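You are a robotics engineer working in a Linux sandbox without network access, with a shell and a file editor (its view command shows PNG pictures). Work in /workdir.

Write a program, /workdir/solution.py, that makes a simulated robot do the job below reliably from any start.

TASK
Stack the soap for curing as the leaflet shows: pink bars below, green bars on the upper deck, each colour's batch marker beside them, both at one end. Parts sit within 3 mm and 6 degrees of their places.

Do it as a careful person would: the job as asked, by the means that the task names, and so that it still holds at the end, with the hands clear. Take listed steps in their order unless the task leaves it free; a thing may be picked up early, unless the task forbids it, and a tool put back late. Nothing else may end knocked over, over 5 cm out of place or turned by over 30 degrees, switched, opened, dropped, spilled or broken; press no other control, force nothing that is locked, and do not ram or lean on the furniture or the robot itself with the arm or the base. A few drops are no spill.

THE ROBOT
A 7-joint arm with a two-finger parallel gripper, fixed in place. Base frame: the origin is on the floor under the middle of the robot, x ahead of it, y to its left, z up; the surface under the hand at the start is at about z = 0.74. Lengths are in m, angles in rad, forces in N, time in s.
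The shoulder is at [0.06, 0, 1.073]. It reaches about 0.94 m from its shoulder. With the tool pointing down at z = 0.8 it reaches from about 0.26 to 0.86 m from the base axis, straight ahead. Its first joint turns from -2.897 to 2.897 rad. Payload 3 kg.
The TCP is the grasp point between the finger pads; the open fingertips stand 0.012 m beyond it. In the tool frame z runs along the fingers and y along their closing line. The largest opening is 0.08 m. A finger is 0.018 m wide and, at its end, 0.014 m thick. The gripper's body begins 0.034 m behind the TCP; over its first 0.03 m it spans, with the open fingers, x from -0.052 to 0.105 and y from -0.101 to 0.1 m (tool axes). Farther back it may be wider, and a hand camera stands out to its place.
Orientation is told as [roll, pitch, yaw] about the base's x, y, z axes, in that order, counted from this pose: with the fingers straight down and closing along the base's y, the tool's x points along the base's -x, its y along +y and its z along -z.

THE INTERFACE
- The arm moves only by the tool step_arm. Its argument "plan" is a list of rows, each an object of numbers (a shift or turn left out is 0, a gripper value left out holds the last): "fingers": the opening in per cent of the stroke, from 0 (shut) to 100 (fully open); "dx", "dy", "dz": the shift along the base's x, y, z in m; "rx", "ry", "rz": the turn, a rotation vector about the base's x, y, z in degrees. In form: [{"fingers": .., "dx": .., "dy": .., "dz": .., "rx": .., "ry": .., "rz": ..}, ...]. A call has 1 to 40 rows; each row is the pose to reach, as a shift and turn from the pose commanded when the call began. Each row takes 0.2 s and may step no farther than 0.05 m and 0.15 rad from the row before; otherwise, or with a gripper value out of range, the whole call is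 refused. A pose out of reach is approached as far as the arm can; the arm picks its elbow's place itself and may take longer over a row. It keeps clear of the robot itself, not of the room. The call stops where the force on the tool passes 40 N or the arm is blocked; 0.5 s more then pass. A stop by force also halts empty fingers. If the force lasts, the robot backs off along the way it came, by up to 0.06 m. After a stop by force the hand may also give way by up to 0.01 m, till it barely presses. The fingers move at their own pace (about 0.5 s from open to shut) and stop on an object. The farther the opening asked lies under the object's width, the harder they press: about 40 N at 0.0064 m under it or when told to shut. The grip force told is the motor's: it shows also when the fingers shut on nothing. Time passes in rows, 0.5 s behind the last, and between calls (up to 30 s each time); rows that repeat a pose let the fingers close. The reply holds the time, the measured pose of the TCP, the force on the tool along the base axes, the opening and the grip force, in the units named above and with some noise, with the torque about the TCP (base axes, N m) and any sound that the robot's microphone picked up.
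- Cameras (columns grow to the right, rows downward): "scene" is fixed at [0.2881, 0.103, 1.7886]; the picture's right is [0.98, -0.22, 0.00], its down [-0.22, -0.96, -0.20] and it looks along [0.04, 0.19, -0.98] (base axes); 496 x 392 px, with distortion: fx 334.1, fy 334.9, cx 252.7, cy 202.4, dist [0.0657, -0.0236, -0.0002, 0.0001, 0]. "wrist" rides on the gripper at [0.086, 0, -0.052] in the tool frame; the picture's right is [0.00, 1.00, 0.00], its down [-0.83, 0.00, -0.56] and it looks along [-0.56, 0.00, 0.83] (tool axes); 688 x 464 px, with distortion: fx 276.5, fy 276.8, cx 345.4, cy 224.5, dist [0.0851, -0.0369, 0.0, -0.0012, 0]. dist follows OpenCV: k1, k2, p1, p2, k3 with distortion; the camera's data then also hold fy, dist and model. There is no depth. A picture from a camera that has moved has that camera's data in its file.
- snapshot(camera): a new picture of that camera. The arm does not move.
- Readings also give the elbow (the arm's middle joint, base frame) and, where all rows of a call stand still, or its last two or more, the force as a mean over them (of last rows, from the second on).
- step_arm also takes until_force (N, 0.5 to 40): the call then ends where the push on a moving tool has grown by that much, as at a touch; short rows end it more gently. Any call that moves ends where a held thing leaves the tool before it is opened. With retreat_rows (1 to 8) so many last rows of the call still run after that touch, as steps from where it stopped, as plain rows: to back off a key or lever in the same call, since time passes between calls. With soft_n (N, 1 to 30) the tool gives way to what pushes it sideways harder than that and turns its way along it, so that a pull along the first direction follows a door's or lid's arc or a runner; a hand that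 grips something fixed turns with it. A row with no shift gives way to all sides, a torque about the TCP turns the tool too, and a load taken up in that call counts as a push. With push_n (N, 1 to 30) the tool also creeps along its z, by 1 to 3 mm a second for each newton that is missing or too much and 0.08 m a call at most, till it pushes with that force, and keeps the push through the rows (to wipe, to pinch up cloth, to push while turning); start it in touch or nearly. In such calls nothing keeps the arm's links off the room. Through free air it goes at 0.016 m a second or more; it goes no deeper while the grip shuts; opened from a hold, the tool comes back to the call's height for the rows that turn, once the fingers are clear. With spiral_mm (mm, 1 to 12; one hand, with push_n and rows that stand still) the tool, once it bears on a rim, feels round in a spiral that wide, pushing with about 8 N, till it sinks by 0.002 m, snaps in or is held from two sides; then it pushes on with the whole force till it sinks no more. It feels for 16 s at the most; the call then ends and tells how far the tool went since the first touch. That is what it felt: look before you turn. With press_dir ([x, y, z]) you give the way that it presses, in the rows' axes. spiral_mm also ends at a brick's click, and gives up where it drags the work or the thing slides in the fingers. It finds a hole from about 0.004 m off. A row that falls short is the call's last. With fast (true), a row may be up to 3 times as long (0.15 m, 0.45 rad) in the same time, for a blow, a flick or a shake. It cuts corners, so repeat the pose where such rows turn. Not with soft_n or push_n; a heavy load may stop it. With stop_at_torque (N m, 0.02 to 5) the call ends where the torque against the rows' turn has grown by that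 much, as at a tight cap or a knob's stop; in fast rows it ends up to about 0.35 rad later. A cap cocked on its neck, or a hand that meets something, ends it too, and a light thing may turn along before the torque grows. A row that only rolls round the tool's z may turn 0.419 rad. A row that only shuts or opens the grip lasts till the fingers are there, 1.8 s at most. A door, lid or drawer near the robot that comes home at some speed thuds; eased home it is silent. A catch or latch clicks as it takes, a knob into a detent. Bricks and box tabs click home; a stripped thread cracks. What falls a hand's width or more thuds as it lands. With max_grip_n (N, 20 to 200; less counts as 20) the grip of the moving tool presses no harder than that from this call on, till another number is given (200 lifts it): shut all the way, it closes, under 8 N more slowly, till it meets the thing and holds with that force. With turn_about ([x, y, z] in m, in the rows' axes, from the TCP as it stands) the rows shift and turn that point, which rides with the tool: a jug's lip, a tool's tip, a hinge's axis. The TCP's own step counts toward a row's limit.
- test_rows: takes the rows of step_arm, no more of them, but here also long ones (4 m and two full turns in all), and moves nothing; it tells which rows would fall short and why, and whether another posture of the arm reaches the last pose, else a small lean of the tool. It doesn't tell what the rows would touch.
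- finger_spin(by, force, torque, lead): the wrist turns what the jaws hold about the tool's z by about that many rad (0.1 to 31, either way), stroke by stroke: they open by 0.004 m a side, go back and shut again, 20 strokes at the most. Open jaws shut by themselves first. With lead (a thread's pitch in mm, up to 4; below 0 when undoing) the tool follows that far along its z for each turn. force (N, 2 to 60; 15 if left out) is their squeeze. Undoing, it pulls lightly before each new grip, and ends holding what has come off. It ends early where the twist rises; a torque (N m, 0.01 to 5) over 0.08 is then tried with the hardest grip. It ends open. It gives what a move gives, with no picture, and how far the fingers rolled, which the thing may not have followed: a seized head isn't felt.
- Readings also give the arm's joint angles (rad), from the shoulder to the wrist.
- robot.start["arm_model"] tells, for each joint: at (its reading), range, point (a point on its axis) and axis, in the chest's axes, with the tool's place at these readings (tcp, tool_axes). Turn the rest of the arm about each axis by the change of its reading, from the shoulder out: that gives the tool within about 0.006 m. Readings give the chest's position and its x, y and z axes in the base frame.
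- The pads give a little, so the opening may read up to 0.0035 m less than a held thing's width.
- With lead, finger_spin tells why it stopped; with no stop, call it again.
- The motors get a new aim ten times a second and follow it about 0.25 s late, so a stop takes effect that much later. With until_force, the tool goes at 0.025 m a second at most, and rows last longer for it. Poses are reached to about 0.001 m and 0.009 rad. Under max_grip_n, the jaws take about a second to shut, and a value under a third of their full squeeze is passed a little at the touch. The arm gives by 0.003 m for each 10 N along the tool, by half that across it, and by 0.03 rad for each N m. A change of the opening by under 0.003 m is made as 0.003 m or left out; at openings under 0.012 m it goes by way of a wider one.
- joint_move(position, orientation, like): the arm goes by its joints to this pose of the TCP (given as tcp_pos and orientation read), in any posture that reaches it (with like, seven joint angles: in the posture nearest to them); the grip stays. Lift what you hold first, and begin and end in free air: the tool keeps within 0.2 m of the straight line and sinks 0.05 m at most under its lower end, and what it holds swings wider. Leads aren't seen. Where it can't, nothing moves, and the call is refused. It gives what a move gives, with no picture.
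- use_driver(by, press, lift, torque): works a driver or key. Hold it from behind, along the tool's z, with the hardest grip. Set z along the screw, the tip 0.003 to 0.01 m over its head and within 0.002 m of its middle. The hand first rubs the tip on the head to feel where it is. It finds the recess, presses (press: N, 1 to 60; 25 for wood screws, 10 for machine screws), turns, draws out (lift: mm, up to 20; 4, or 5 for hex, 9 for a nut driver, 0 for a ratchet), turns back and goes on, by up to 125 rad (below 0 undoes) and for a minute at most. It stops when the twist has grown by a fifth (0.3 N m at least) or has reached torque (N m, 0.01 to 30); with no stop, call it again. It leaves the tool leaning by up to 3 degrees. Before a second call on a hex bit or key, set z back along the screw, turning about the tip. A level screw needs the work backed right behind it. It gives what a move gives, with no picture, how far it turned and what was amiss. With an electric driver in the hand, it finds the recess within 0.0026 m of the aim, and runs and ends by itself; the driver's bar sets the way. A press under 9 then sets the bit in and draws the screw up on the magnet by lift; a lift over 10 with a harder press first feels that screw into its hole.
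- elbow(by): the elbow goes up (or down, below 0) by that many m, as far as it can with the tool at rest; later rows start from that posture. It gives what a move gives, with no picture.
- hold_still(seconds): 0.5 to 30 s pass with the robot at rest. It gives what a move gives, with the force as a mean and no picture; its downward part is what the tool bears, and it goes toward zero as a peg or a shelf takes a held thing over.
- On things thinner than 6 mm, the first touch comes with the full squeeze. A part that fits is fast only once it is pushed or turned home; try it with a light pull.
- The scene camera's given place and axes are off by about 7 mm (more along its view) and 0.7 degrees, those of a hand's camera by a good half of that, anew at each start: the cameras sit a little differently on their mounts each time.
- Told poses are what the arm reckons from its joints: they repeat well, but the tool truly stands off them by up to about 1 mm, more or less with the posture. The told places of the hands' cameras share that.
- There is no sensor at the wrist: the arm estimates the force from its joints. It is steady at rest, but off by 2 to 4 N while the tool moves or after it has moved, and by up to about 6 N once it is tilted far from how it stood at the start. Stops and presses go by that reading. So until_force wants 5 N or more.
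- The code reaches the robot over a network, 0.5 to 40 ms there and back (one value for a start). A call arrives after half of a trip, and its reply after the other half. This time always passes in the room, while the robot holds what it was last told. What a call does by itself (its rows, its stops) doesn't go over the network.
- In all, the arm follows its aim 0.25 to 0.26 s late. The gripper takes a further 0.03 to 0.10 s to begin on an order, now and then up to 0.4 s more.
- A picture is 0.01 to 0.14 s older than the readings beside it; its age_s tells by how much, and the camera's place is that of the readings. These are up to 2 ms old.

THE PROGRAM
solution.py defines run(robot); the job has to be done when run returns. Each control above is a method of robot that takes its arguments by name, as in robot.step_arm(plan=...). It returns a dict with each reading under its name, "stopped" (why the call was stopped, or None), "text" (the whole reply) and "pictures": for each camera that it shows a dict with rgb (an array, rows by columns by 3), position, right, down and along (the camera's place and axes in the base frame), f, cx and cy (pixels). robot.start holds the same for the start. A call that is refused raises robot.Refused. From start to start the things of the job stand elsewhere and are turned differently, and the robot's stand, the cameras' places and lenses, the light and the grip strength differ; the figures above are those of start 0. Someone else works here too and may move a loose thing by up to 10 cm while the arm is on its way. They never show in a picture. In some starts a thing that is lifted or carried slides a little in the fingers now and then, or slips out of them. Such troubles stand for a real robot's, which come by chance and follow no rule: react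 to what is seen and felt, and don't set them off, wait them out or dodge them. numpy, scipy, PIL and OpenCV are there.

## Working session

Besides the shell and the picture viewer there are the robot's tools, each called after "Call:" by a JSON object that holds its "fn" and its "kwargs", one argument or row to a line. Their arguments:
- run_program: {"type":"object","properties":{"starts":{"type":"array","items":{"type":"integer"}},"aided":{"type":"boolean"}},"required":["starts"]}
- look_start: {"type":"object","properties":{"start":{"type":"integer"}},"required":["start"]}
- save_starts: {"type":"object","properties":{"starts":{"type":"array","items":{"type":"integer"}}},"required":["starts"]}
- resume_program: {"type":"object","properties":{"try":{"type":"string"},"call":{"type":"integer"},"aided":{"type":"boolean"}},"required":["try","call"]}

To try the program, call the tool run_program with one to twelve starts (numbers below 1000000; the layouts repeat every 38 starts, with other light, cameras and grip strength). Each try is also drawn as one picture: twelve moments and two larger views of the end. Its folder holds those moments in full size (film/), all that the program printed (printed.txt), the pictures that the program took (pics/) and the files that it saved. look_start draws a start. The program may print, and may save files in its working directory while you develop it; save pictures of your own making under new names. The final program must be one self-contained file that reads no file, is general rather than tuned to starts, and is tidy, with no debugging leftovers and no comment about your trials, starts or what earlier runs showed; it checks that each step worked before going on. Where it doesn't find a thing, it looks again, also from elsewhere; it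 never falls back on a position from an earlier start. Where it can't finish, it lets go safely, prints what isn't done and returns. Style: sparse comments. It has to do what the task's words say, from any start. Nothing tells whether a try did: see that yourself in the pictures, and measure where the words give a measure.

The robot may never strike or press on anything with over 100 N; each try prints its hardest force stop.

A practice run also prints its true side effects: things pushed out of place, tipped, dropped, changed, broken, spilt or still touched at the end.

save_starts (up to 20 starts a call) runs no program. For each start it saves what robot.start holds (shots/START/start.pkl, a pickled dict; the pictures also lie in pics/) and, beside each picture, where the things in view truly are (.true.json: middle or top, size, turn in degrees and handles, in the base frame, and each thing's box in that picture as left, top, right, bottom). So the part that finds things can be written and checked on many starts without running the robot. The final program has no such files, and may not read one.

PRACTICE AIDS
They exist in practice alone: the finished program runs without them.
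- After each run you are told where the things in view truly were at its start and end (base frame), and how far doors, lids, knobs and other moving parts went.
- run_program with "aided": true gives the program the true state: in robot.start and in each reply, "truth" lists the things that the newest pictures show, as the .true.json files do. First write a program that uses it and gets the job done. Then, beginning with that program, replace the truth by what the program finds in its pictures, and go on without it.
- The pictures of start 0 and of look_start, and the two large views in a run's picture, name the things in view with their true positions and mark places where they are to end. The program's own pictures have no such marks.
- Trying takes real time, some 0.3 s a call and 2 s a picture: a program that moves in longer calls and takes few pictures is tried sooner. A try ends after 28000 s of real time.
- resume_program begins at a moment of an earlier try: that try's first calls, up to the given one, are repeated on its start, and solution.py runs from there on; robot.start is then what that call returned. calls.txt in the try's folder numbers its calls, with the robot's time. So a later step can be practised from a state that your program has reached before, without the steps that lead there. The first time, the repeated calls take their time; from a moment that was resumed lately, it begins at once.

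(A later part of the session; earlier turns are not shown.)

Call:
{"fn": "run_program", "kwargs": {
  "starts": [0,2,3,5,6,7,9,10,13,14,17,18]
}}

```text
start 0: the program ran to its end; ended at 24 s after 19 calls; force stops 0; side effects: none; picture: runs/007_start0/film.png
truly, at the start (base frame, m): rack base middle [0.413, 0.42, 0.754], turned -45.0 degrees; upper deck middle [0.31, 0.322, 0.749], turned -41.0 degrees; rack post middle [0.295, 0.623, 0.804], turned 45.0 degrees; rack post middle [0.261, 0.657, 0.804], turned 45.0 degrees; rack post middle [0.616, 0.302, 0.804], turned 45.0 degrees; rack post middle [0.65, 0.268, 0.804], turned 45.0 degrees; pink soap bar middle [0.132, 0.448, 0.773], turned -132.0 degrees; pink soap bar middle [0.052, 0.541, 0.773], turned 48.0 degrees; pink soap bar middle [0.458, 0.086, 0.773], turned -134.0 degrees; pink soap bar middle [0.178, 0.574, 0.773], turned 41.0 degrees; pink soap bar middle [0.516, 0.221, 0.773], turned 32.0 degrees; pink soap bar middle [0.609, 0.125, 0.773], turned 34.0 degrees; pink batch marker middle [0.214, 0.639, 0.748], turned 0.0 degrees; green soap bar middle [0.086, 0.487, 0.773], turned 42.0 degrees; green soap bar middle [0.416, 0.113, 0.773], turned 41.0 degrees; green soap bar middle [0.527, 0.044, 0.773], turned 92.0 degrees
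truly, at the end (base frame, m): rack base middle [0.413, 0.42, 0.754], turned -45.0 degrees; upper deck middle [0.31, 0.322, 0.749], turned -41.0 degrees; rack post middle [0.295, 0.623, 0.804], turned 45.0 degrees; rack post middle [0.261, 0.657, 0.804], turned 45.0 degrees; rack post middle [0.616, 0.302, 0.804], turned 45.0 degrees; rack post middle [0.65, 0.268, 0.804], turned 45.0 degrees; pink soap bar middle [0.132, 0.448, 0.773], turned -132.0 degrees; pink soap bar middle [0.052, 0.541, 0.773], turned 48.0 degrees; pink soap bar middle [0.458, 0.086, 0.773], turned -134.0 degrees; pink soap bar middle [0.178, 0.574, 0.773], turned 41.0 degrees; pink soap bar middle [0.516, 0.221, 0.773], turned 32.0 degrees; pink soap bar middle [0.609, 0.125, 0.773], turned 34.0 degrees; pink batch marker middle [0.214, 0.639, 0.748], turned 0.0 degrees; green soap bar middle [0.086, 0.487, 0.773], turned 42.0 degrees; green soap bar middle [0.416, 0.113, 0.773], turned 41.0 degrees; green soap bar middle [0.527, 0.044, 0.773], turned 92.0 degrees
[ 0.003  -0.0001 -0.0021 -0.0001  0.0036  0.0035]
base [0.4121 0.4198 0.754 ] -45.06161611865425
deck [0.3086 0.3216 0.749 ] -40.768163384636814

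start 2: the program ran to its end; ended at 22 s after 17 calls; force stops 0; side effects: none; picture: runs/007_start2/film.png
truly, at the start (base frame, m): rack base middle [0.511, 0.44, 0.754], turned -49.0 degrees; upper deck middle [0.369, 0.309, 0.749], turned -43.0 degrees; rack post middle [0.366, 0.623, 0.804], turned 45.0 degrees; rack post middle [0.332, 0.657, 0.804], turned 45.0 degrees; rack post middle [0.687, 0.302, 0.804], turned 45.0 degrees; rack post middle [0.721, 0.268, 0.804], turned 45.0 degrees; pink soap bar middle [0.21, 0.446, 0.773], turned 47.0 degrees; pink soap bar middle [0.092, 0.519, 0.773], turned 25.0 degrees; pink soap bar middle [0.556, 0.104, 0.773], turned 46.0 degrees; pink soap bar middle [0.242, 0.566, 0.773], turned 50.0 degrees; pink soap bar middle [0.602, 0.228, 0.773], turned 36.0 degrees; pink soap bar middle [0.7, 0.174, 0.773], turned 42.0 degrees; pink batch marker middle [0.392, 0.701, 0.765], turned 131.0 degrees; green soap bar middle [0.166, 0.487, 0.773], turned 40.0 degrees; green soap bar middle [0.487, 0.125, 0.773], turned 31.0 degrees; green soap bar middle [0.612, 0.071, 0.773], turned -109.0 degrees
truly, at the end (base frame, m): rack base middle [0.511, 0.44, 0.754], turned -49.0 degrees; upper deck middle [0.369, 0.309, 0.749], turned -43.0 degrees; rack post middle [0.366, 0.623, 0.804], turned 45.0 degrees; rack post middle [0.332, 0.657, 0.804], turned 45.0 degrees; rack post middle [0.687, 0.302, 0.804], turned 45.0 degrees; rack post middle [0.721, 0.268, 0.804], turned 45.0 degrees; pink soap bar middle [0.21, 0.446, 0.773], turned 47.0 degrees; pink soap bar middle [0.092, 0.519, 0.773], turned 25.0 degrees; pink soap bar middle [0.556, 0.104, 0.773], turned 46.0 degrees; pink soap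 bar middle [0.242, 0.566, 0.773], turned 50.0 degrees; pink soap bar middle [0.602, 0.228, 0.773], turned 36.0 degrees; pink soap bar middle [0.7, 0.174, 0.773], turned 42.0 degrees; pink batch marker middle [0.392, 0.701, 0.765], turned 131.0 degrees; green soap bar middle [0.166, 0.487, 0.773], turned 40.0 degrees; green soap bar middle [0.487, 0.125, 0.773], turned 31.0 degrees; green soap bar middle [0.612, 0.071, 0.773], turned -109.0 degrees
unreachable -0.3 -0.02
[ 0.0005 -0.0011 -0.0085 -0.0017  0.0013 -0.0006]
base [0.5119 0.4396 0.754 ] -48.68610672550981
deck [0.3702 0.3093 0.749 ] -42.91411634169795

start 3: the program ran to its end; ended at 25 s after 19 calls; force stops 0; side effects: none; picture: runs/007_start3/film.png
truly, at the start (base frame, m): rack base middle [0.492, 0.443, 0.754], turned -45.0 degrees; upper deck middle [0.398, 0.318, 0.749], turned -44.0 degrees; rack post middle [0.401, 0.658, 0.804], turned 45.0 degrees; rack post middle [0.367, 0.692, 0.804], turned 45.0 degrees; rack post middle [0.722, 0.337, 0.804], turned 45.0 degrees; rack post middle [0.756, 0.303, 0.804], turned 45.0 degrees; pink soap bar middle [0.231, 0.458, 0.773], turned 49.0 degrees; pink soap bar middle [0.148, 0.564, 0.773], turned 13.0 degrees; pink soap bar middle [0.585, 0.135, 0.773], turned 36.0 degrees; pink soap bar middle [0.286, 0.599, 0.773], turned 45.0 degrees; pink soap bar middle [0.66, 0.282, 0.773], turned 41.0 degrees; pink soap bar middle [0.721, 0.168, 0.773], turned 47.0 degrees; pink batch marker middle [0.438, 0.773, 0.765], turned -67.0 degrees; green soap bar middle [0.179, 0.497, 0.773], turned 47.0 degrees; green soap bar middle [0.552, 0.172, 0.773], turned 46.0 degrees; green soap bar middle [0.624, 0.09, 0.773], turned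 59.0 degrees
truly, at the end (base frame, m): rack base middle [0.492, 0.443, 0.754], turned -45.0 degrees; upper deck middle [0.398, 0.318, 0.749], turned -44.0 degrees; rack post middle [0.401, 0.658, 0.804], turned 45.0 degrees; rack post middle [0.367, 0.692, 0.804], turned 45.0 degrees; rack post middle [0.722, 0.337, 0.804], turned 45.0 degrees; rack post middle [0.756, 0.303, 0.804], turned 45.0 degrees; pink soap bar middle [0.231, 0.458, 0.773], turned 49.0 degrees; pink soap bar middle [0.148, 0.564, 0.773], turned 13.0 degrees; pink soap bar middle [0.585, 0.135, 0.773], turned 36.0 degrees; pink soap bar middle [0.286, 0.599, 0.773], turned 45.0 degrees; pink soap bar middle [0.66, 0.282, 0.773], turned 41.0 degrees; pink soap bar middle [0.721, 0.168, 0.773], turned 47.0 degrees; pink batch marker middle [0.438, 0.773, 0.765], turned -67.0 degrees; green soap bar middle [0.179, 0.497, 0.773], turned 47.0 degrees; green soap bar middle [0.552, 0.172, 0.773], turned 46.0 degrees; green soap bar middle [0.624, 0.09, 0.773], turned 59.0 degrees
[-0.0009  0.0017  0.0065  0.0011  0.0086 -0.0028]
base [0.4927 0.4425 0.754 ] -45.49599758611683
deck [0.3983 0.3181 0.749 ] -44.107236225006744

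start 5: the program ran to its end; ended at 25 s after 19 calls; force stops 0; side effects: none; picture: runs/007_start5/film.png
truly, at the start (base frame, m): rack base middle [0.397, 0.46, 0.754], turned -39.0 degrees; upper deck middle [0.249, 0.338, 0.749], turned -54.0 degrees; rack post middle [0.26, 0.658, 0.804], turned 45.0 degrees; rack post middle [0.226, 0.692, 0.804], turned 45.0 degrees; rack post middle [0.581, 0.337, 0.804], turned 45.0 degrees; rack post middle [0.614, 0.303, 0.804], turned 45.0 degrees; pink soap bar middle [0.098, 0.485, 0.773], turned 42.0 degrees; pink soap bar middle [0.02, 0.583, 0.773], turned 47.0 degrees; pink soap bar middle [0.44, 0.101, 0.773], turned 43.0 degrees; pink soap bar middle [0.149, 0.616, 0.773], turned -126.0 degrees; pink soap bar middle [0.495, 0.249, 0.773], turned 47.0 degrees; pink soap bar middle [0.591, 0.19, 0.773], turned -111.0 degrees; pink batch marker middle [0.177, 0.768, 0.765], turned -58.0 degrees; green soap bar middle [0.035, 0.513, 0.773], turned 63.0 degrees; green soap bar middle [0.396, 0.152, 0.773], turned 72.0 degrees; green soap bar middle [0.48, 0.055, 0.773], turned -135.0 degrees
truly, at the end (base frame, m): rack base middle [0.397, 0.46, 0.754], turned -39.0 degrees; upper deck middle [0.249, 0.338, 0.749], turned -54.0 degrees; rack post middle [0.26, 0.658, 0.804], turned 45.0 degrees; rack post middle [0.226, 0.692, 0.804], turned 45.0 degrees; rack post middle [0.581, 0.337, 0.804], turned 45.0 degrees; rack post middle [0.614, 0.303, 0.804], turned 45.0 degrees; pink soap bar middle [0.098, 0.485, 0.773], turned 42.0 degrees; pink soap bar middle [0.02, 0.583, 0.773], turned 47.0 degrees; pink soap bar middle [0.44, 0.101, 0.773], turned 43.0 degrees; pink soap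 bar middle [0.149, 0.616, 0.773], turned -126.0 degrees; pink soap bar middle [0.495, 0.249, 0.773], turned 47.0 degrees; pink soap bar middle [0.591, 0.19, 0.773], turned -111.0 degrees; pink batch marker middle [0.177, 0.768, 0.765], turned -58.0 degrees; green soap bar middle [0.035, 0.513, 0.773], turned 63.0 degrees; green soap bar middle [0.396, 0.152, 0.773], turned 72.0 degrees; green soap bar middle [0.48, 0.055, 0.773], turned -135.0 degrees
[-0.0034  0.0017  0.0044  0.0047 -0.005  -0.0016]
base [0.3976 0.4608 0.754 ] -39.511072229459316
deck [0.2496 0.3388 0.749 ] -54.18496007658063

start 6: the program ran to its end; ended at 20 s after 15 calls; force stops 0; side effects: none; picture: runs/007_start6/film.png
truly, at the start (base frame, m): rack base middle [0.504, 0.511, 0.754], turned -50.0 degrees; upper deck middle [0.36, 0.369, 0.749], turned -53.0 degrees; rack post middle [0.366, 0.694, 0.804], turned 45.0 degrees; rack post middle [0.332, 0.728, 0.804], turned 45.0 degrees; rack post middle [0.687, 0.372, 0.804], turned 45.0 degrees; rack post middle [0.721, 0.339, 0.804], turned 45.0 degrees; pink soap bar middle [0.194, 0.499, 0.773], turned 42.0 degrees; pink soap bar middle [0.118, 0.613, 0.773], turned 26.0 degrees; pink soap bar middle [0.542, 0.159, 0.773], turned 38.0 degrees; pink soap bar middle [0.236, 0.652, 0.773], turned 29.0 degrees; pink soap bar middle [0.619, 0.309, 0.773], turned 50.0 degrees; pink soap bar middle [0.703, 0.208, 0.773], turned 52.0 degrees; pink batch marker middle [0.372, 0.822, 0.765], turned -90.0 degrees; green soap bar middle [0.158, 0.567, 0.773], turned 39.0 degrees; green soap bar middle [0.483, 0.193, 0.773], turned 50.0 degrees; green soap bar middle [0.605, 0.115, 0.773], turned -90.0 degrees
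truly, at the end (base frame, m): rack base middle [0.504, 0.511, 0.754], turned -50.0 degrees; upper deck middle [0.36, 0.369, 0.749], turned -53.0 degrees; rack post middle [0.366, 0.694, 0.804], turned 45.0 degrees; rack post middle [0.332, 0.728, 0.804], turned 45.0 degrees; rack post middle [0.687, 0.372, 0.804], turned 45.0 degrees; rack post middle [0.721, 0.339, 0.804], turned 45.0 degrees; pink soap bar middle [0.194, 0.499, 0.773], turned 42.0 degrees; pink soap bar middle [0.118, 0.613, 0.773], turned 26.0 degrees; pink soap bar middle [0.542, 0.159, 0.773], turned 38.0 degrees; pink soap bar middle [0.236, 0.652, 0.773], turned 29.0 degrees; pink soap bar middle [0.619, 0.309, 0.773], turned 50.0 degrees; pink soap bar middle [0.703, 0.208, 0.773], turned 52.0 degrees; pink batch marker middle [0.372, 0.822, 0.765], turned -90.0 degrees; green soap bar middle [0.158, 0.567, 0.773], turned 39.0 degrees; green soap bar middle [0.483, 0.193, 0.773], turned 50.0 degrees; green soap bar middle [0.605, 0.115, 0.773], turned -90.0 degrees
unreachable -0.3 -0.02
unreachable 0.3 -0.02
[ 0.0007 -0.0006 -0.003  -0.0048  0.0043 -0.0019]
base [0.503  0.5098 0.754 ] -50.48214894412593
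deck [0.3593 0.3682 0.749 ] -52.9158257754829

start 7: the program ran to its end; ended at 22 s after 17 calls; force stops 0; side effects: none; picture: runs/007_start7/film.png
truly, at the start (base frame, m): rack base middle [0.462, 0.459, 0.754], turned -55.0 degrees; upper deck middle [0.327, 0.346, 0.749], turned -43.0 degrees; rack post middle [0.33, 0.658, 0.804], turned 45.0 degrees; rack post middle [0.296, 0.692, 0.804], turned 45.0 degrees; rack post middle [0.651, 0.337, 0.804], turned 45.0 degrees; rack post middle [0.685, 0.303, 0.804], turned 45.0 degrees; pink soap bar middle [0.175, 0.498, 0.773], turned 39.0 degrees; pink soap bar middle [0.083, 0.567, 0.773], turned 36.0 degrees; pink soap bar middle [0.512, 0.159, 0.773], turned 47.0 degrees; pink soap bar middle [0.223, 0.615, 0.773], turned 41.0 degrees; pink soap bar middle [0.566, 0.264, 0.773], turned 49.0 degrees; pink soap bar middle [0.651, 0.176, 0.773], turned 22.0 degrees; pink batch marker middle [0.295, 0.791, 0.765], turned -63.0 degrees; green soap bar middle [0.12, 0.52, 0.773], turned 41.0 degrees; green soap bar middle [0.461, 0.191, 0.773], turned 47.0 degrees; green soap bar middle [0.546, 0.063, 0.773], turned 169.0 degrees
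truly, at the end (base frame, m): rack base middle [0.462, 0.459, 0.754], turned -55.0 degrees; upper deck middle [0.327, 0.346, 0.749], turned -43.0 degrees; rack post middle [0.33, 0.658, 0.804], turned 45.0 degrees; rack post middle [0.296, 0.692, 0.804], turned 45.0 degrees; rack post middle [0.651, 0.337, 0.804], turned 45.0 degrees; rack post middle [0.685, 0.303, 0.804], turned 45.0 degrees; pink soap bar middle [0.175, 0.498, 0.773], turned 39.0 degrees; pink soap bar middle [0.083, 0.567, 0.773], turned 36.0 degrees; pink soap bar middle [0.512, 0.159, 0.773], turned 47.0 degrees; pink soap bar middle [0.223, 0.615, 0.773], turned 41.0 degrees; pink soap bar middle [0.566, 0.264, 0.773], turned 49.0 degrees; pink soap bar middle [0.651, 0.176, 0.773], turned 22.0 degrees; pink batch marker middle [0.295, 0.791, 0.765], turned -63.0 degrees; green soap bar middle [0.12, 0.52, 0.773], turned 41.0 degrees; green soap bar middle [0.461, 0.191, 0.773], turned 47.0 degrees; green soap bar middle [0.546, 0.063, 0.773], turned 169.0 degrees
unreachable -0.3 -0.02
[ 0.0014 -0.0028 -0.0072 -0.0011  0.005   0.0022]
base [0.463 0.458 0.754] -55.17465897360722
deck [0.3275 0.3459 0.749 ] -43.55609843039183

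start 9: the program ran to its end; ended at 22 s after 17 calls; force stops 0; side effects: none; picture: runs/007_start9/film.png
truly, at the start (base frame, m): rack base middle [0.349, 0.525, 0.754], turned -2.0 degrees; upper deck middle [0.352, 0.366, 0.749], turned 2.0 degrees; rack post middle [0.118, 0.599, 0.804], turned 90.0 degrees; rack post middle [0.07, 0.599, 0.804], turned 90.0 degrees; rack post middle [0.572, 0.599, 0.804], turned 90.0 degrees; rack post middle [0.62, 0.599, 0.804], turned 90.0 degrees; pink soap bar middle [0.12, 0.354, 0.773], turned 87.0 degrees; pink soap bar middle [0.003, 0.347, 0.773], turned 91.0 degrees; pink soap bar middle [0.63, 0.339, 0.773], turned 78.0 degrees; pink soap bar middle [0.076, 0.527, 0.773], turned 89.0 degrees; pink soap bar middle [0.565, 0.513, 0.773], turned 83.0 degrees; pink soap bar middle [0.684, 0.481, 0.773], turned 97.0 degrees; pink batch marker middle [0.009, 0.77, 0.765], turned 39.0 degrees; green soap bar middle [0.058, 0.378, 0.773], turned 87.0 degrees; green soap bar middle [0.567, 0.358, 0.773], turned 88.0 degrees; green soap bar middle [0.713, 0.371, 0.773], turned 73.0 degrees
truly, at the end (base frame, m): rack base middle [0.349, 0.525, 0.754], turned -2.0 degrees; upper deck middle [0.352, 0.366, 0.749], turned 2.0 degrees; rack post middle [0.118, 0.599, 0.804], turned 90.0 degrees; rack post middle [0.07, 0.599, 0.804], turned 90.0 degrees; rack post middle [0.572, 0.599, 0.804], turned 90.0 degrees; rack post middle [0.62, 0.599, 0.804], turned 90.0 degrees; pink soap bar middle [0.12, 0.354, 0.773], turned 87.0 degrees; pink soap bar middle [0.003, 0.347, 0.773], turned 91.0 degrees; pink soap bar middle [0.63, 0.339, 0.773], turned 78.0 degrees; pink soap bar middle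 [0.076, 0.527, 0.773], turned 89.0 degrees; pink soap bar middle [0.565, 0.513, 0.773], turned 83.0 degrees; pink soap bar middle [0.684, 0.481, 0.773], turned 97.0 degrees; pink batch marker middle [0.009, 0.77, 0.765], turned 39.0 degrees; green soap bar middle [0.058, 0.378, 0.773], turned 87.0 degrees; green soap bar middle [0.567, 0.358, 0.773], turned 88.0 degrees; green soap bar middle [0.713, 0.371, 0.773], turned 73.0 degrees
unreachable 0.3 -0.02
[-0.0013 -0.0031 -0.0016  0.0082 -0.0053 -0.0081]
base [0.3485 0.5262 0.754 ] -1.6716135925911406
deck [0.3515 0.3668 0.749 ] 2.200786221193938

start 10: the program ran to its end; ended at 19 s after 15 calls; force stops 0; side effects: none; picture: runs/007_start10/film.png
truly, at the start (base frame, m): rack base middle [0.721, -0.091, 0.754], turned -95.0 degrees; upper deck middle [0.532, -0.1, 0.749], turned -104.0 degrees; rack post middle [0.749, 0.132, 0.804], turned 0.0 degrees; rack post middle [0.749, 0.18, 0.804], turned 0.0 degrees; rack post middle [0.749, -0.322, 0.804], turned 0.0 degrees; rack post middle [0.749, -0.37, 0.804], turned 0.0 degrees; pink soap bar middle [0.523, 0.119, 0.773], turned -6.0 degrees; pink soap bar middle [0.527, 0.254, 0.773], turned 3.0 degrees; pink soap bar middle [0.491, -0.374, 0.773], turned 1.0 degrees; pink soap bar middle [0.656, 0.18, 0.773], turned 13.0 degrees; pink soap bar middle [0.636, -0.314, 0.773], turned -5.0 degrees; pink soap bar middle [0.637, -0.436, 0.773], turned 149.0 degrees; pink batch marker middle [0.906, 0.259, 0.765], turned -151.0 degrees; green soap bar middle [0.502, 0.178, 0.773], turned 5.0 degrees; green soap bar middle [0.483, -0.316, 0.773], turned 1.0 degrees; green soap bar middle [0.52, -0.435, 0.773], turned 3.0 degrees
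truly, at the end (base frame, m): rack base middle [0.721, -0.091, 0.754], turned -95.0 degrees; upper deck middle [0.532, -0.1, 0.749], turned -104.0 degrees; rack post middle [0.749, 0.132, 0.804], turned 0.0 degrees; rack post middle [0.749, 0.18, 0.804], turned 0.0 degrees; rack post middle [0.749, -0.322, 0.804], turned 0.0 degrees; rack post middle [0.749, -0.37, 0.804], turned 0.0 degrees; pink soap bar middle [0.523, 0.119, 0.773], turned -6.0 degrees; pink soap bar middle [0.527, 0.254, 0.773], turned 3.0 degrees; pink soap bar middle [0.491, -0.374, 0.773], turned 1.0 degrees; pink soap bar middle [0.656, 0.18, 0.773], turned 13.0 degrees; pink soap bar middle [0.636, -0.314, 0.773], turned -5.0 degrees; pink soap bar middle [0.637, -0.436, 0.773], turned 149.0 degrees; pink batch marker middle [0.906, 0.259, 0.765], turned -151.0 degrees; green soap bar middle [0.502, 0.178, 0.773], turned 5.0 degrees; green soap bar middle [0.483, -0.316, 0.773], turned 1.0 degrees; green soap bar middle [0.52, -0.435, 0.773], turned 3.0 degrees
unreachable -0.3 -0.02
unreachable 0.3 -0.02
[ 0.0021  0.0007 -0.0076 -0.0075  0.0012 -0.0052]
base [ 0.7206 -0.0907  0.754 ] -94.7091111637357
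deck [ 0.5313 -0.0997  0.749 ] -104.43690664832596

start 13: the program ran to its end; ended at 25 s after 19 calls; force stops 0; side effects: none; picture: runs/007_start13/film.png
truly, at the start (base frame, m): rack base middle [0.485, 0.369, 0.754], turned -41.0 degrees; upper deck middle [0.332, 0.213, 0.749], turned 137.0 degrees; rack post middle [0.366, 0.552, 0.804], turned 45.0 degrees; rack post middle [0.332, 0.586, 0.804], turned 45.0 degrees; rack post middle [0.687, 0.231, 0.804], turned 45.0 degrees; rack post middle [0.721, 0.197, 0.804], turned 45.0 degrees; pink soap bar middle [0.196, 0.372, 0.773], turned 50.0 degrees; pink soap bar middle [0.097, 0.451, 0.773], turned -160.0 degrees; pink soap bar middle [0.552, 0.006, 0.773], turned 44.0 degrees; pink soap bar middle [0.27, 0.515, 0.773], turned 44.0 degrees; pink soap bar middle [0.488, 0.216, 0.773], turned -39.0 degrees; pink soap bar middle [0.691, 0.076, 0.773], turned 59.0 degrees; pink batch marker middle [0.262, 0.626, 0.765], turned -77.0 degrees; green soap bar middle [0.181, 0.428, 0.773], turned 49.0 degrees; green soap bar middle [0.577, 0.107, 0.773], turned 42.0 degrees; green soap bar middle [0.595, -0.031, 0.773], turned 36.0 degrees
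truly, at the end (base frame, m): rack base middle [0.485, 0.369, 0.754], turned -41.0 degrees; upper deck middle [0.332, 0.213, 0.749], turned 137.0 degrees; rack post middle [0.366, 0.552, 0.804], turned 45.0 degrees; rack post middle [0.332, 0.586, 0.804], turned 45.0 degrees; rack post middle [0.687, 0.231, 0.804], turned 45.0 degrees; rack post middle [0.721, 0.197, 0.804], turned 45.0 degrees; pink soap bar middle [0.196, 0.372, 0.773], turned 50.0 degrees; pink soap bar middle [0.097, 0.451, 0.773], turned -160.0 degrees; pink soap bar middle [0.552, 0.006, 0.773], turned 44.0 degrees; pink soap bar middle [0.27, 0.515, 0.773], turned 44.0 degrees; pink soap bar middle [0.488, 0.216, 0.773], turned -39.0 degrees; pink soap bar middle [0.691, 0.076, 0.773], turned 59.0 degrees; pink batch marker middle [0.262, 0.626, 0.765], turned -77.0 degrees; green soap bar middle [0.181, 0.428, 0.773], turned 49.0 degrees; green soap bar middle [0.577, 0.107, 0.773], turned 42.0 degrees; green soap bar middle [0.595, -0.031, 0.773], turned 36.0 degrees
[ 0.0038 -0.0009 -0.     -0.0015  0.0031  0.0036]
base [0.4846 0.3677 0.754 ] -40.957930733647984
deck [0.3316 0.2124 0.749 ] -43.429252988712406

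start 14: the program ran to its end; ended at 25 s after 19 calls; force stops 0; side effects: none; picture: runs/007_start14/film.png
truly, at the start (base frame, m): rack base middle [0.52, 0.31, 0.754], turned -52.0 degrees; upper deck middle [0.382, 0.194, 0.749], turned 130.0 degrees; rack post middle [0.401, 0.517, 0.804], turned 45.0 degrees; rack post middle [0.367, 0.551, 0.804], turned 45.0 degrees; rack post middle [0.722, 0.196, 0.804], turned 45.0 degrees; rack post middle [0.756, 0.162, 0.804], turned 45.0 degrees; pink soap bar middle [0.224, 0.337, 0.773], turned 48.0 degrees; pink soap bar middle [0.154, 0.449, 0.773], turned 62.0 degrees; pink soap bar middle [0.585, -0.008, 0.773], turned -148.0 degrees; pink soap bar middle [0.281, 0.479, 0.773], turned 45.0 degrees; pink soap bar middle [0.65, 0.138, 0.773], turned 37.0 degrees; pink soap bar middle [0.741, 0.042, 0.773], turned 152.0 degrees; pink batch marker middle [0.448, 0.669, 0.765], turned -113.0 degrees; green soap bar middle [0.209, 0.395, 0.773], turned 54.0 degrees; green soap bar middle [0.532, 0.024, 0.773], turned 51.0 degrees; green soap bar middle [0.632, -0.051, 0.773], turned 44.0 degrees
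truly, at the end (base frame, m): rack base middle [0.52, 0.31, 0.754], turned -52.0 degrees; upper deck middle [0.382, 0.194, 0.749], turned 130.0 degrees; rack post middle [0.401, 0.517, 0.804], turned 45.0 degrees; rack post middle [0.367, 0.551, 0.804], turned 45.0 degrees; rack post middle [0.722, 0.196, 0.804], turned 45.0 degrees; rack post middle [0.756, 0.162, 0.804], turned 45.0 degrees; pink soap bar middle [0.224, 0.337, 0.773], turned 48.0 degrees; pink soap bar middle [0.154, 0.449, 0.773], turned 62.0 degrees; pink soap bar middle [0.585, -0.008, 0.773], turned -148.0 degrees; pink soap bar middle [0.281, 0.479, 0.773], turned 45.0 degrees; pink soap bar middle [0.65, 0.138, 0.773], turned 37.0 degrees; pink soap bar middle [0.741, 0.042, 0.773], turned 152.0 degrees; pink batch marker middle [0.448, 0.669, 0.765], turned -113.0 degrees; green soap bar middle [0.209, 0.395, 0.773], turned 54.0 degrees; green soap bar middle [0.532, 0.024, 0.773], turned 51.0 degrees; green soap bar middle [0.632, -0.051, 0.773], turned 44.0 degrees
[ 0.0003 -0.0001  0.0033  0.0061 -0.0016  0.0026]
base [0.5195 0.3112 0.754 ] -51.98404806242064
deck [0.3822 0.1955 0.749 ] -49.49548181762039

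start 17: the program ran to its end; ended at 24 s after 19 calls; force stops 0; side effects: none; picture: runs/007_start17/film.png
truly, at the start (base frame, m): rack base middle [0.6, -0.01, 0.754], turned -97.0 degrees; upper deck middle [0.407, 0.0, 0.749], turned -89.0 degrees; rack post middle [0.649, 0.232, 0.804], turned 0.0 degrees; rack post middle [0.649, 0.28, 0.804], turned 0.0 degrees; rack post middle [0.649, -0.222, 0.804], turned 0.0 degrees; rack post middle [0.649, -0.27, 0.804], turned 0.0 degrees; pink soap bar middle [0.417, 0.249, 0.773], turned -8.0 degrees; pink soap bar middle [0.414, 0.325, 0.773], turned 12.0 degrees; pink soap bar middle [0.419, -0.262, 0.773], turned 9.0 degrees; pink soap bar middle [0.532, 0.281, 0.773], turned 9.0 degrees; pink soap bar middle [0.53, -0.224, 0.773], turned 4.0 degrees; pink soap bar middle [0.573, -0.344, 0.773], turned 113.0 degrees; pink batch marker middle [0.669, 0.357, 0.765], turned -40.0 degrees; green soap bar middle [0.337, 0.236, 0.773], turned -86.0 degrees; green soap bar middle [0.421, -0.213, 0.773], turned 1.0 degrees; green soap bar middle [0.387, -0.342, 0.773], turned 64.0 degrees
truly, at the end (base frame, m): rack base middle [0.6, -0.01, 0.754], turned -97.0 degrees; upper deck middle [0.407, 0.0, 0.749], turned -89.0 degrees; rack post middle [0.649, 0.232, 0.804], turned 0.0 degrees; rack post middle [0.649, 0.28, 0.804], turned 0.0 degrees; rack post middle [0.649, -0.222, 0.804], turned 0.0 degrees; rack post middle [0.649, -0.27, 0.804], turned 0.0 degrees; pink soap bar middle [0.417, 0.249, 0.773], turned -8.0 degrees; pink soap bar middle [0.414, 0.325, 0.773], turned 12.0 degrees; pink soap bar middle [0.419, -0.262, 0.773], turned 9.0 degrees; pink soap bar middle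 [0.532, 0.281, 0.773], turned 9.0 degrees; pink soap bar middle [0.53, -0.224, 0.773], turned 4.0 degrees; pink soap bar middle [0.573, -0.344, 0.773], turned 113.0 degrees; pink batch marker middle [0.669, 0.357, 0.765], turned -40.0 degrees; green soap bar middle [0.337, 0.236, 0.773], turned -86.0 degrees; green soap bar middle [0.421, -0.213, 0.773], turned 1.0 degrees; green soap bar middle [0.387, -0.342, 0.773], turned 64.0 degrees
[-0.0002 -0.0014 -0.0013  0.0032 -0.0041  0.0005]
base [ 0.5993 -0.0089  0.754 ] -97.00529718076596
deck [4.058e-01 6.000e-04 7.490e-01] -89.23456613008034

start 18: the program ran to its end; ended at 24 s after 19 calls; force stops 0; side effects: none; picture: runs/007_start18/film.png
truly, at the start (base frame, m): rack base middle [0.567, -0.098, 0.754], turned -92.0 degrees; upper deck middle [0.365, -0.107, 0.749], turned -87.0 degrees; rack post middle [0.599, 0.132, 0.804], turned 0.0 degrees; rack post middle [0.599, 0.18, 0.804], turned 0.0 degrees; rack post middle [0.599, -0.322, 0.804], turned 0.0 degrees; rack post middle [0.599, -0.37, 0.804], turned 0.0 degrees; pink soap bar middle [0.343, 0.111, 0.773], turned 168.0 degrees; pink soap bar middle [0.348, 0.25, 0.773], turned 42.0 degrees; pink soap bar middle [0.373, -0.387, 0.773], turned -21.0 degrees; pink soap bar middle [0.513, 0.191, 0.773], turned -2.0 degrees; pink soap bar middle [0.508, -0.327, 0.773], turned -1.0 degrees; pink soap bar middle [0.498, -0.429, 0.773], turned 4.0 degrees; pink batch marker middle [0.597, 0.265, 0.765], turned 114.0 degrees; green soap bar middle [0.355, 0.168, 0.773], turned -3.0 degrees; green soap bar middle [0.358, -0.328, 0.773], turned 4.0 degrees; green soap bar middle [0.393, -0.446, 0.773], turned 0.0 degrees
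truly, at the end (base frame, m): rack base middle [0.567, -0.098, 0.754], turned -92.0 degrees; upper deck middle [0.365, -0.107, 0.749], turned -87.0 degrees; rack post middle [0.599, 0.132, 0.804], turned 0.0 degrees; rack post middle [0.599, 0.18, 0.804], turned 0.0 degrees; rack post middle [0.599, -0.322, 0.804], turned 0.0 degrees; rack post middle [0.599, -0.37, 0.804], turned 0.0 degrees; pink soap bar middle [0.343, 0.111, 0.773], turned 168.0 degrees; pink soap bar middle [0.348, 0.25, 0.773], turned 42.0 degrees; pink soap bar middle [0.373, -0.387, 0.773], turned -21.0 degrees; pink soap bar middle [0.513, 0.191, 0.773], turned -2.0 degrees; pink soap bar middle [0.508, -0.327, 0.773], turned -1.0 degrees; pink soap bar middle [0.498, -0.429, 0.773], turned 4.0 degrees; pink batch marker middle [0.597, 0.265, 0.765], turned 114.0 degrees; green soap bar middle [0.355, 0.168, 0.773], turned -3.0 degrees; green soap bar middle [0.358, -0.328, 0.773], turned 4.0 degrees; green soap bar middle [0.393, -0.446, 0.773], turned 0.0 degrees
[0.0041 0.0004 0.0029 0.0036 0.0029 0.0055]
base [ 0.5662 -0.0982  0.754 ] -91.68176227141562
deck [ 0.3638 -0.1071  0.749 ] -86.70873592829113
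```

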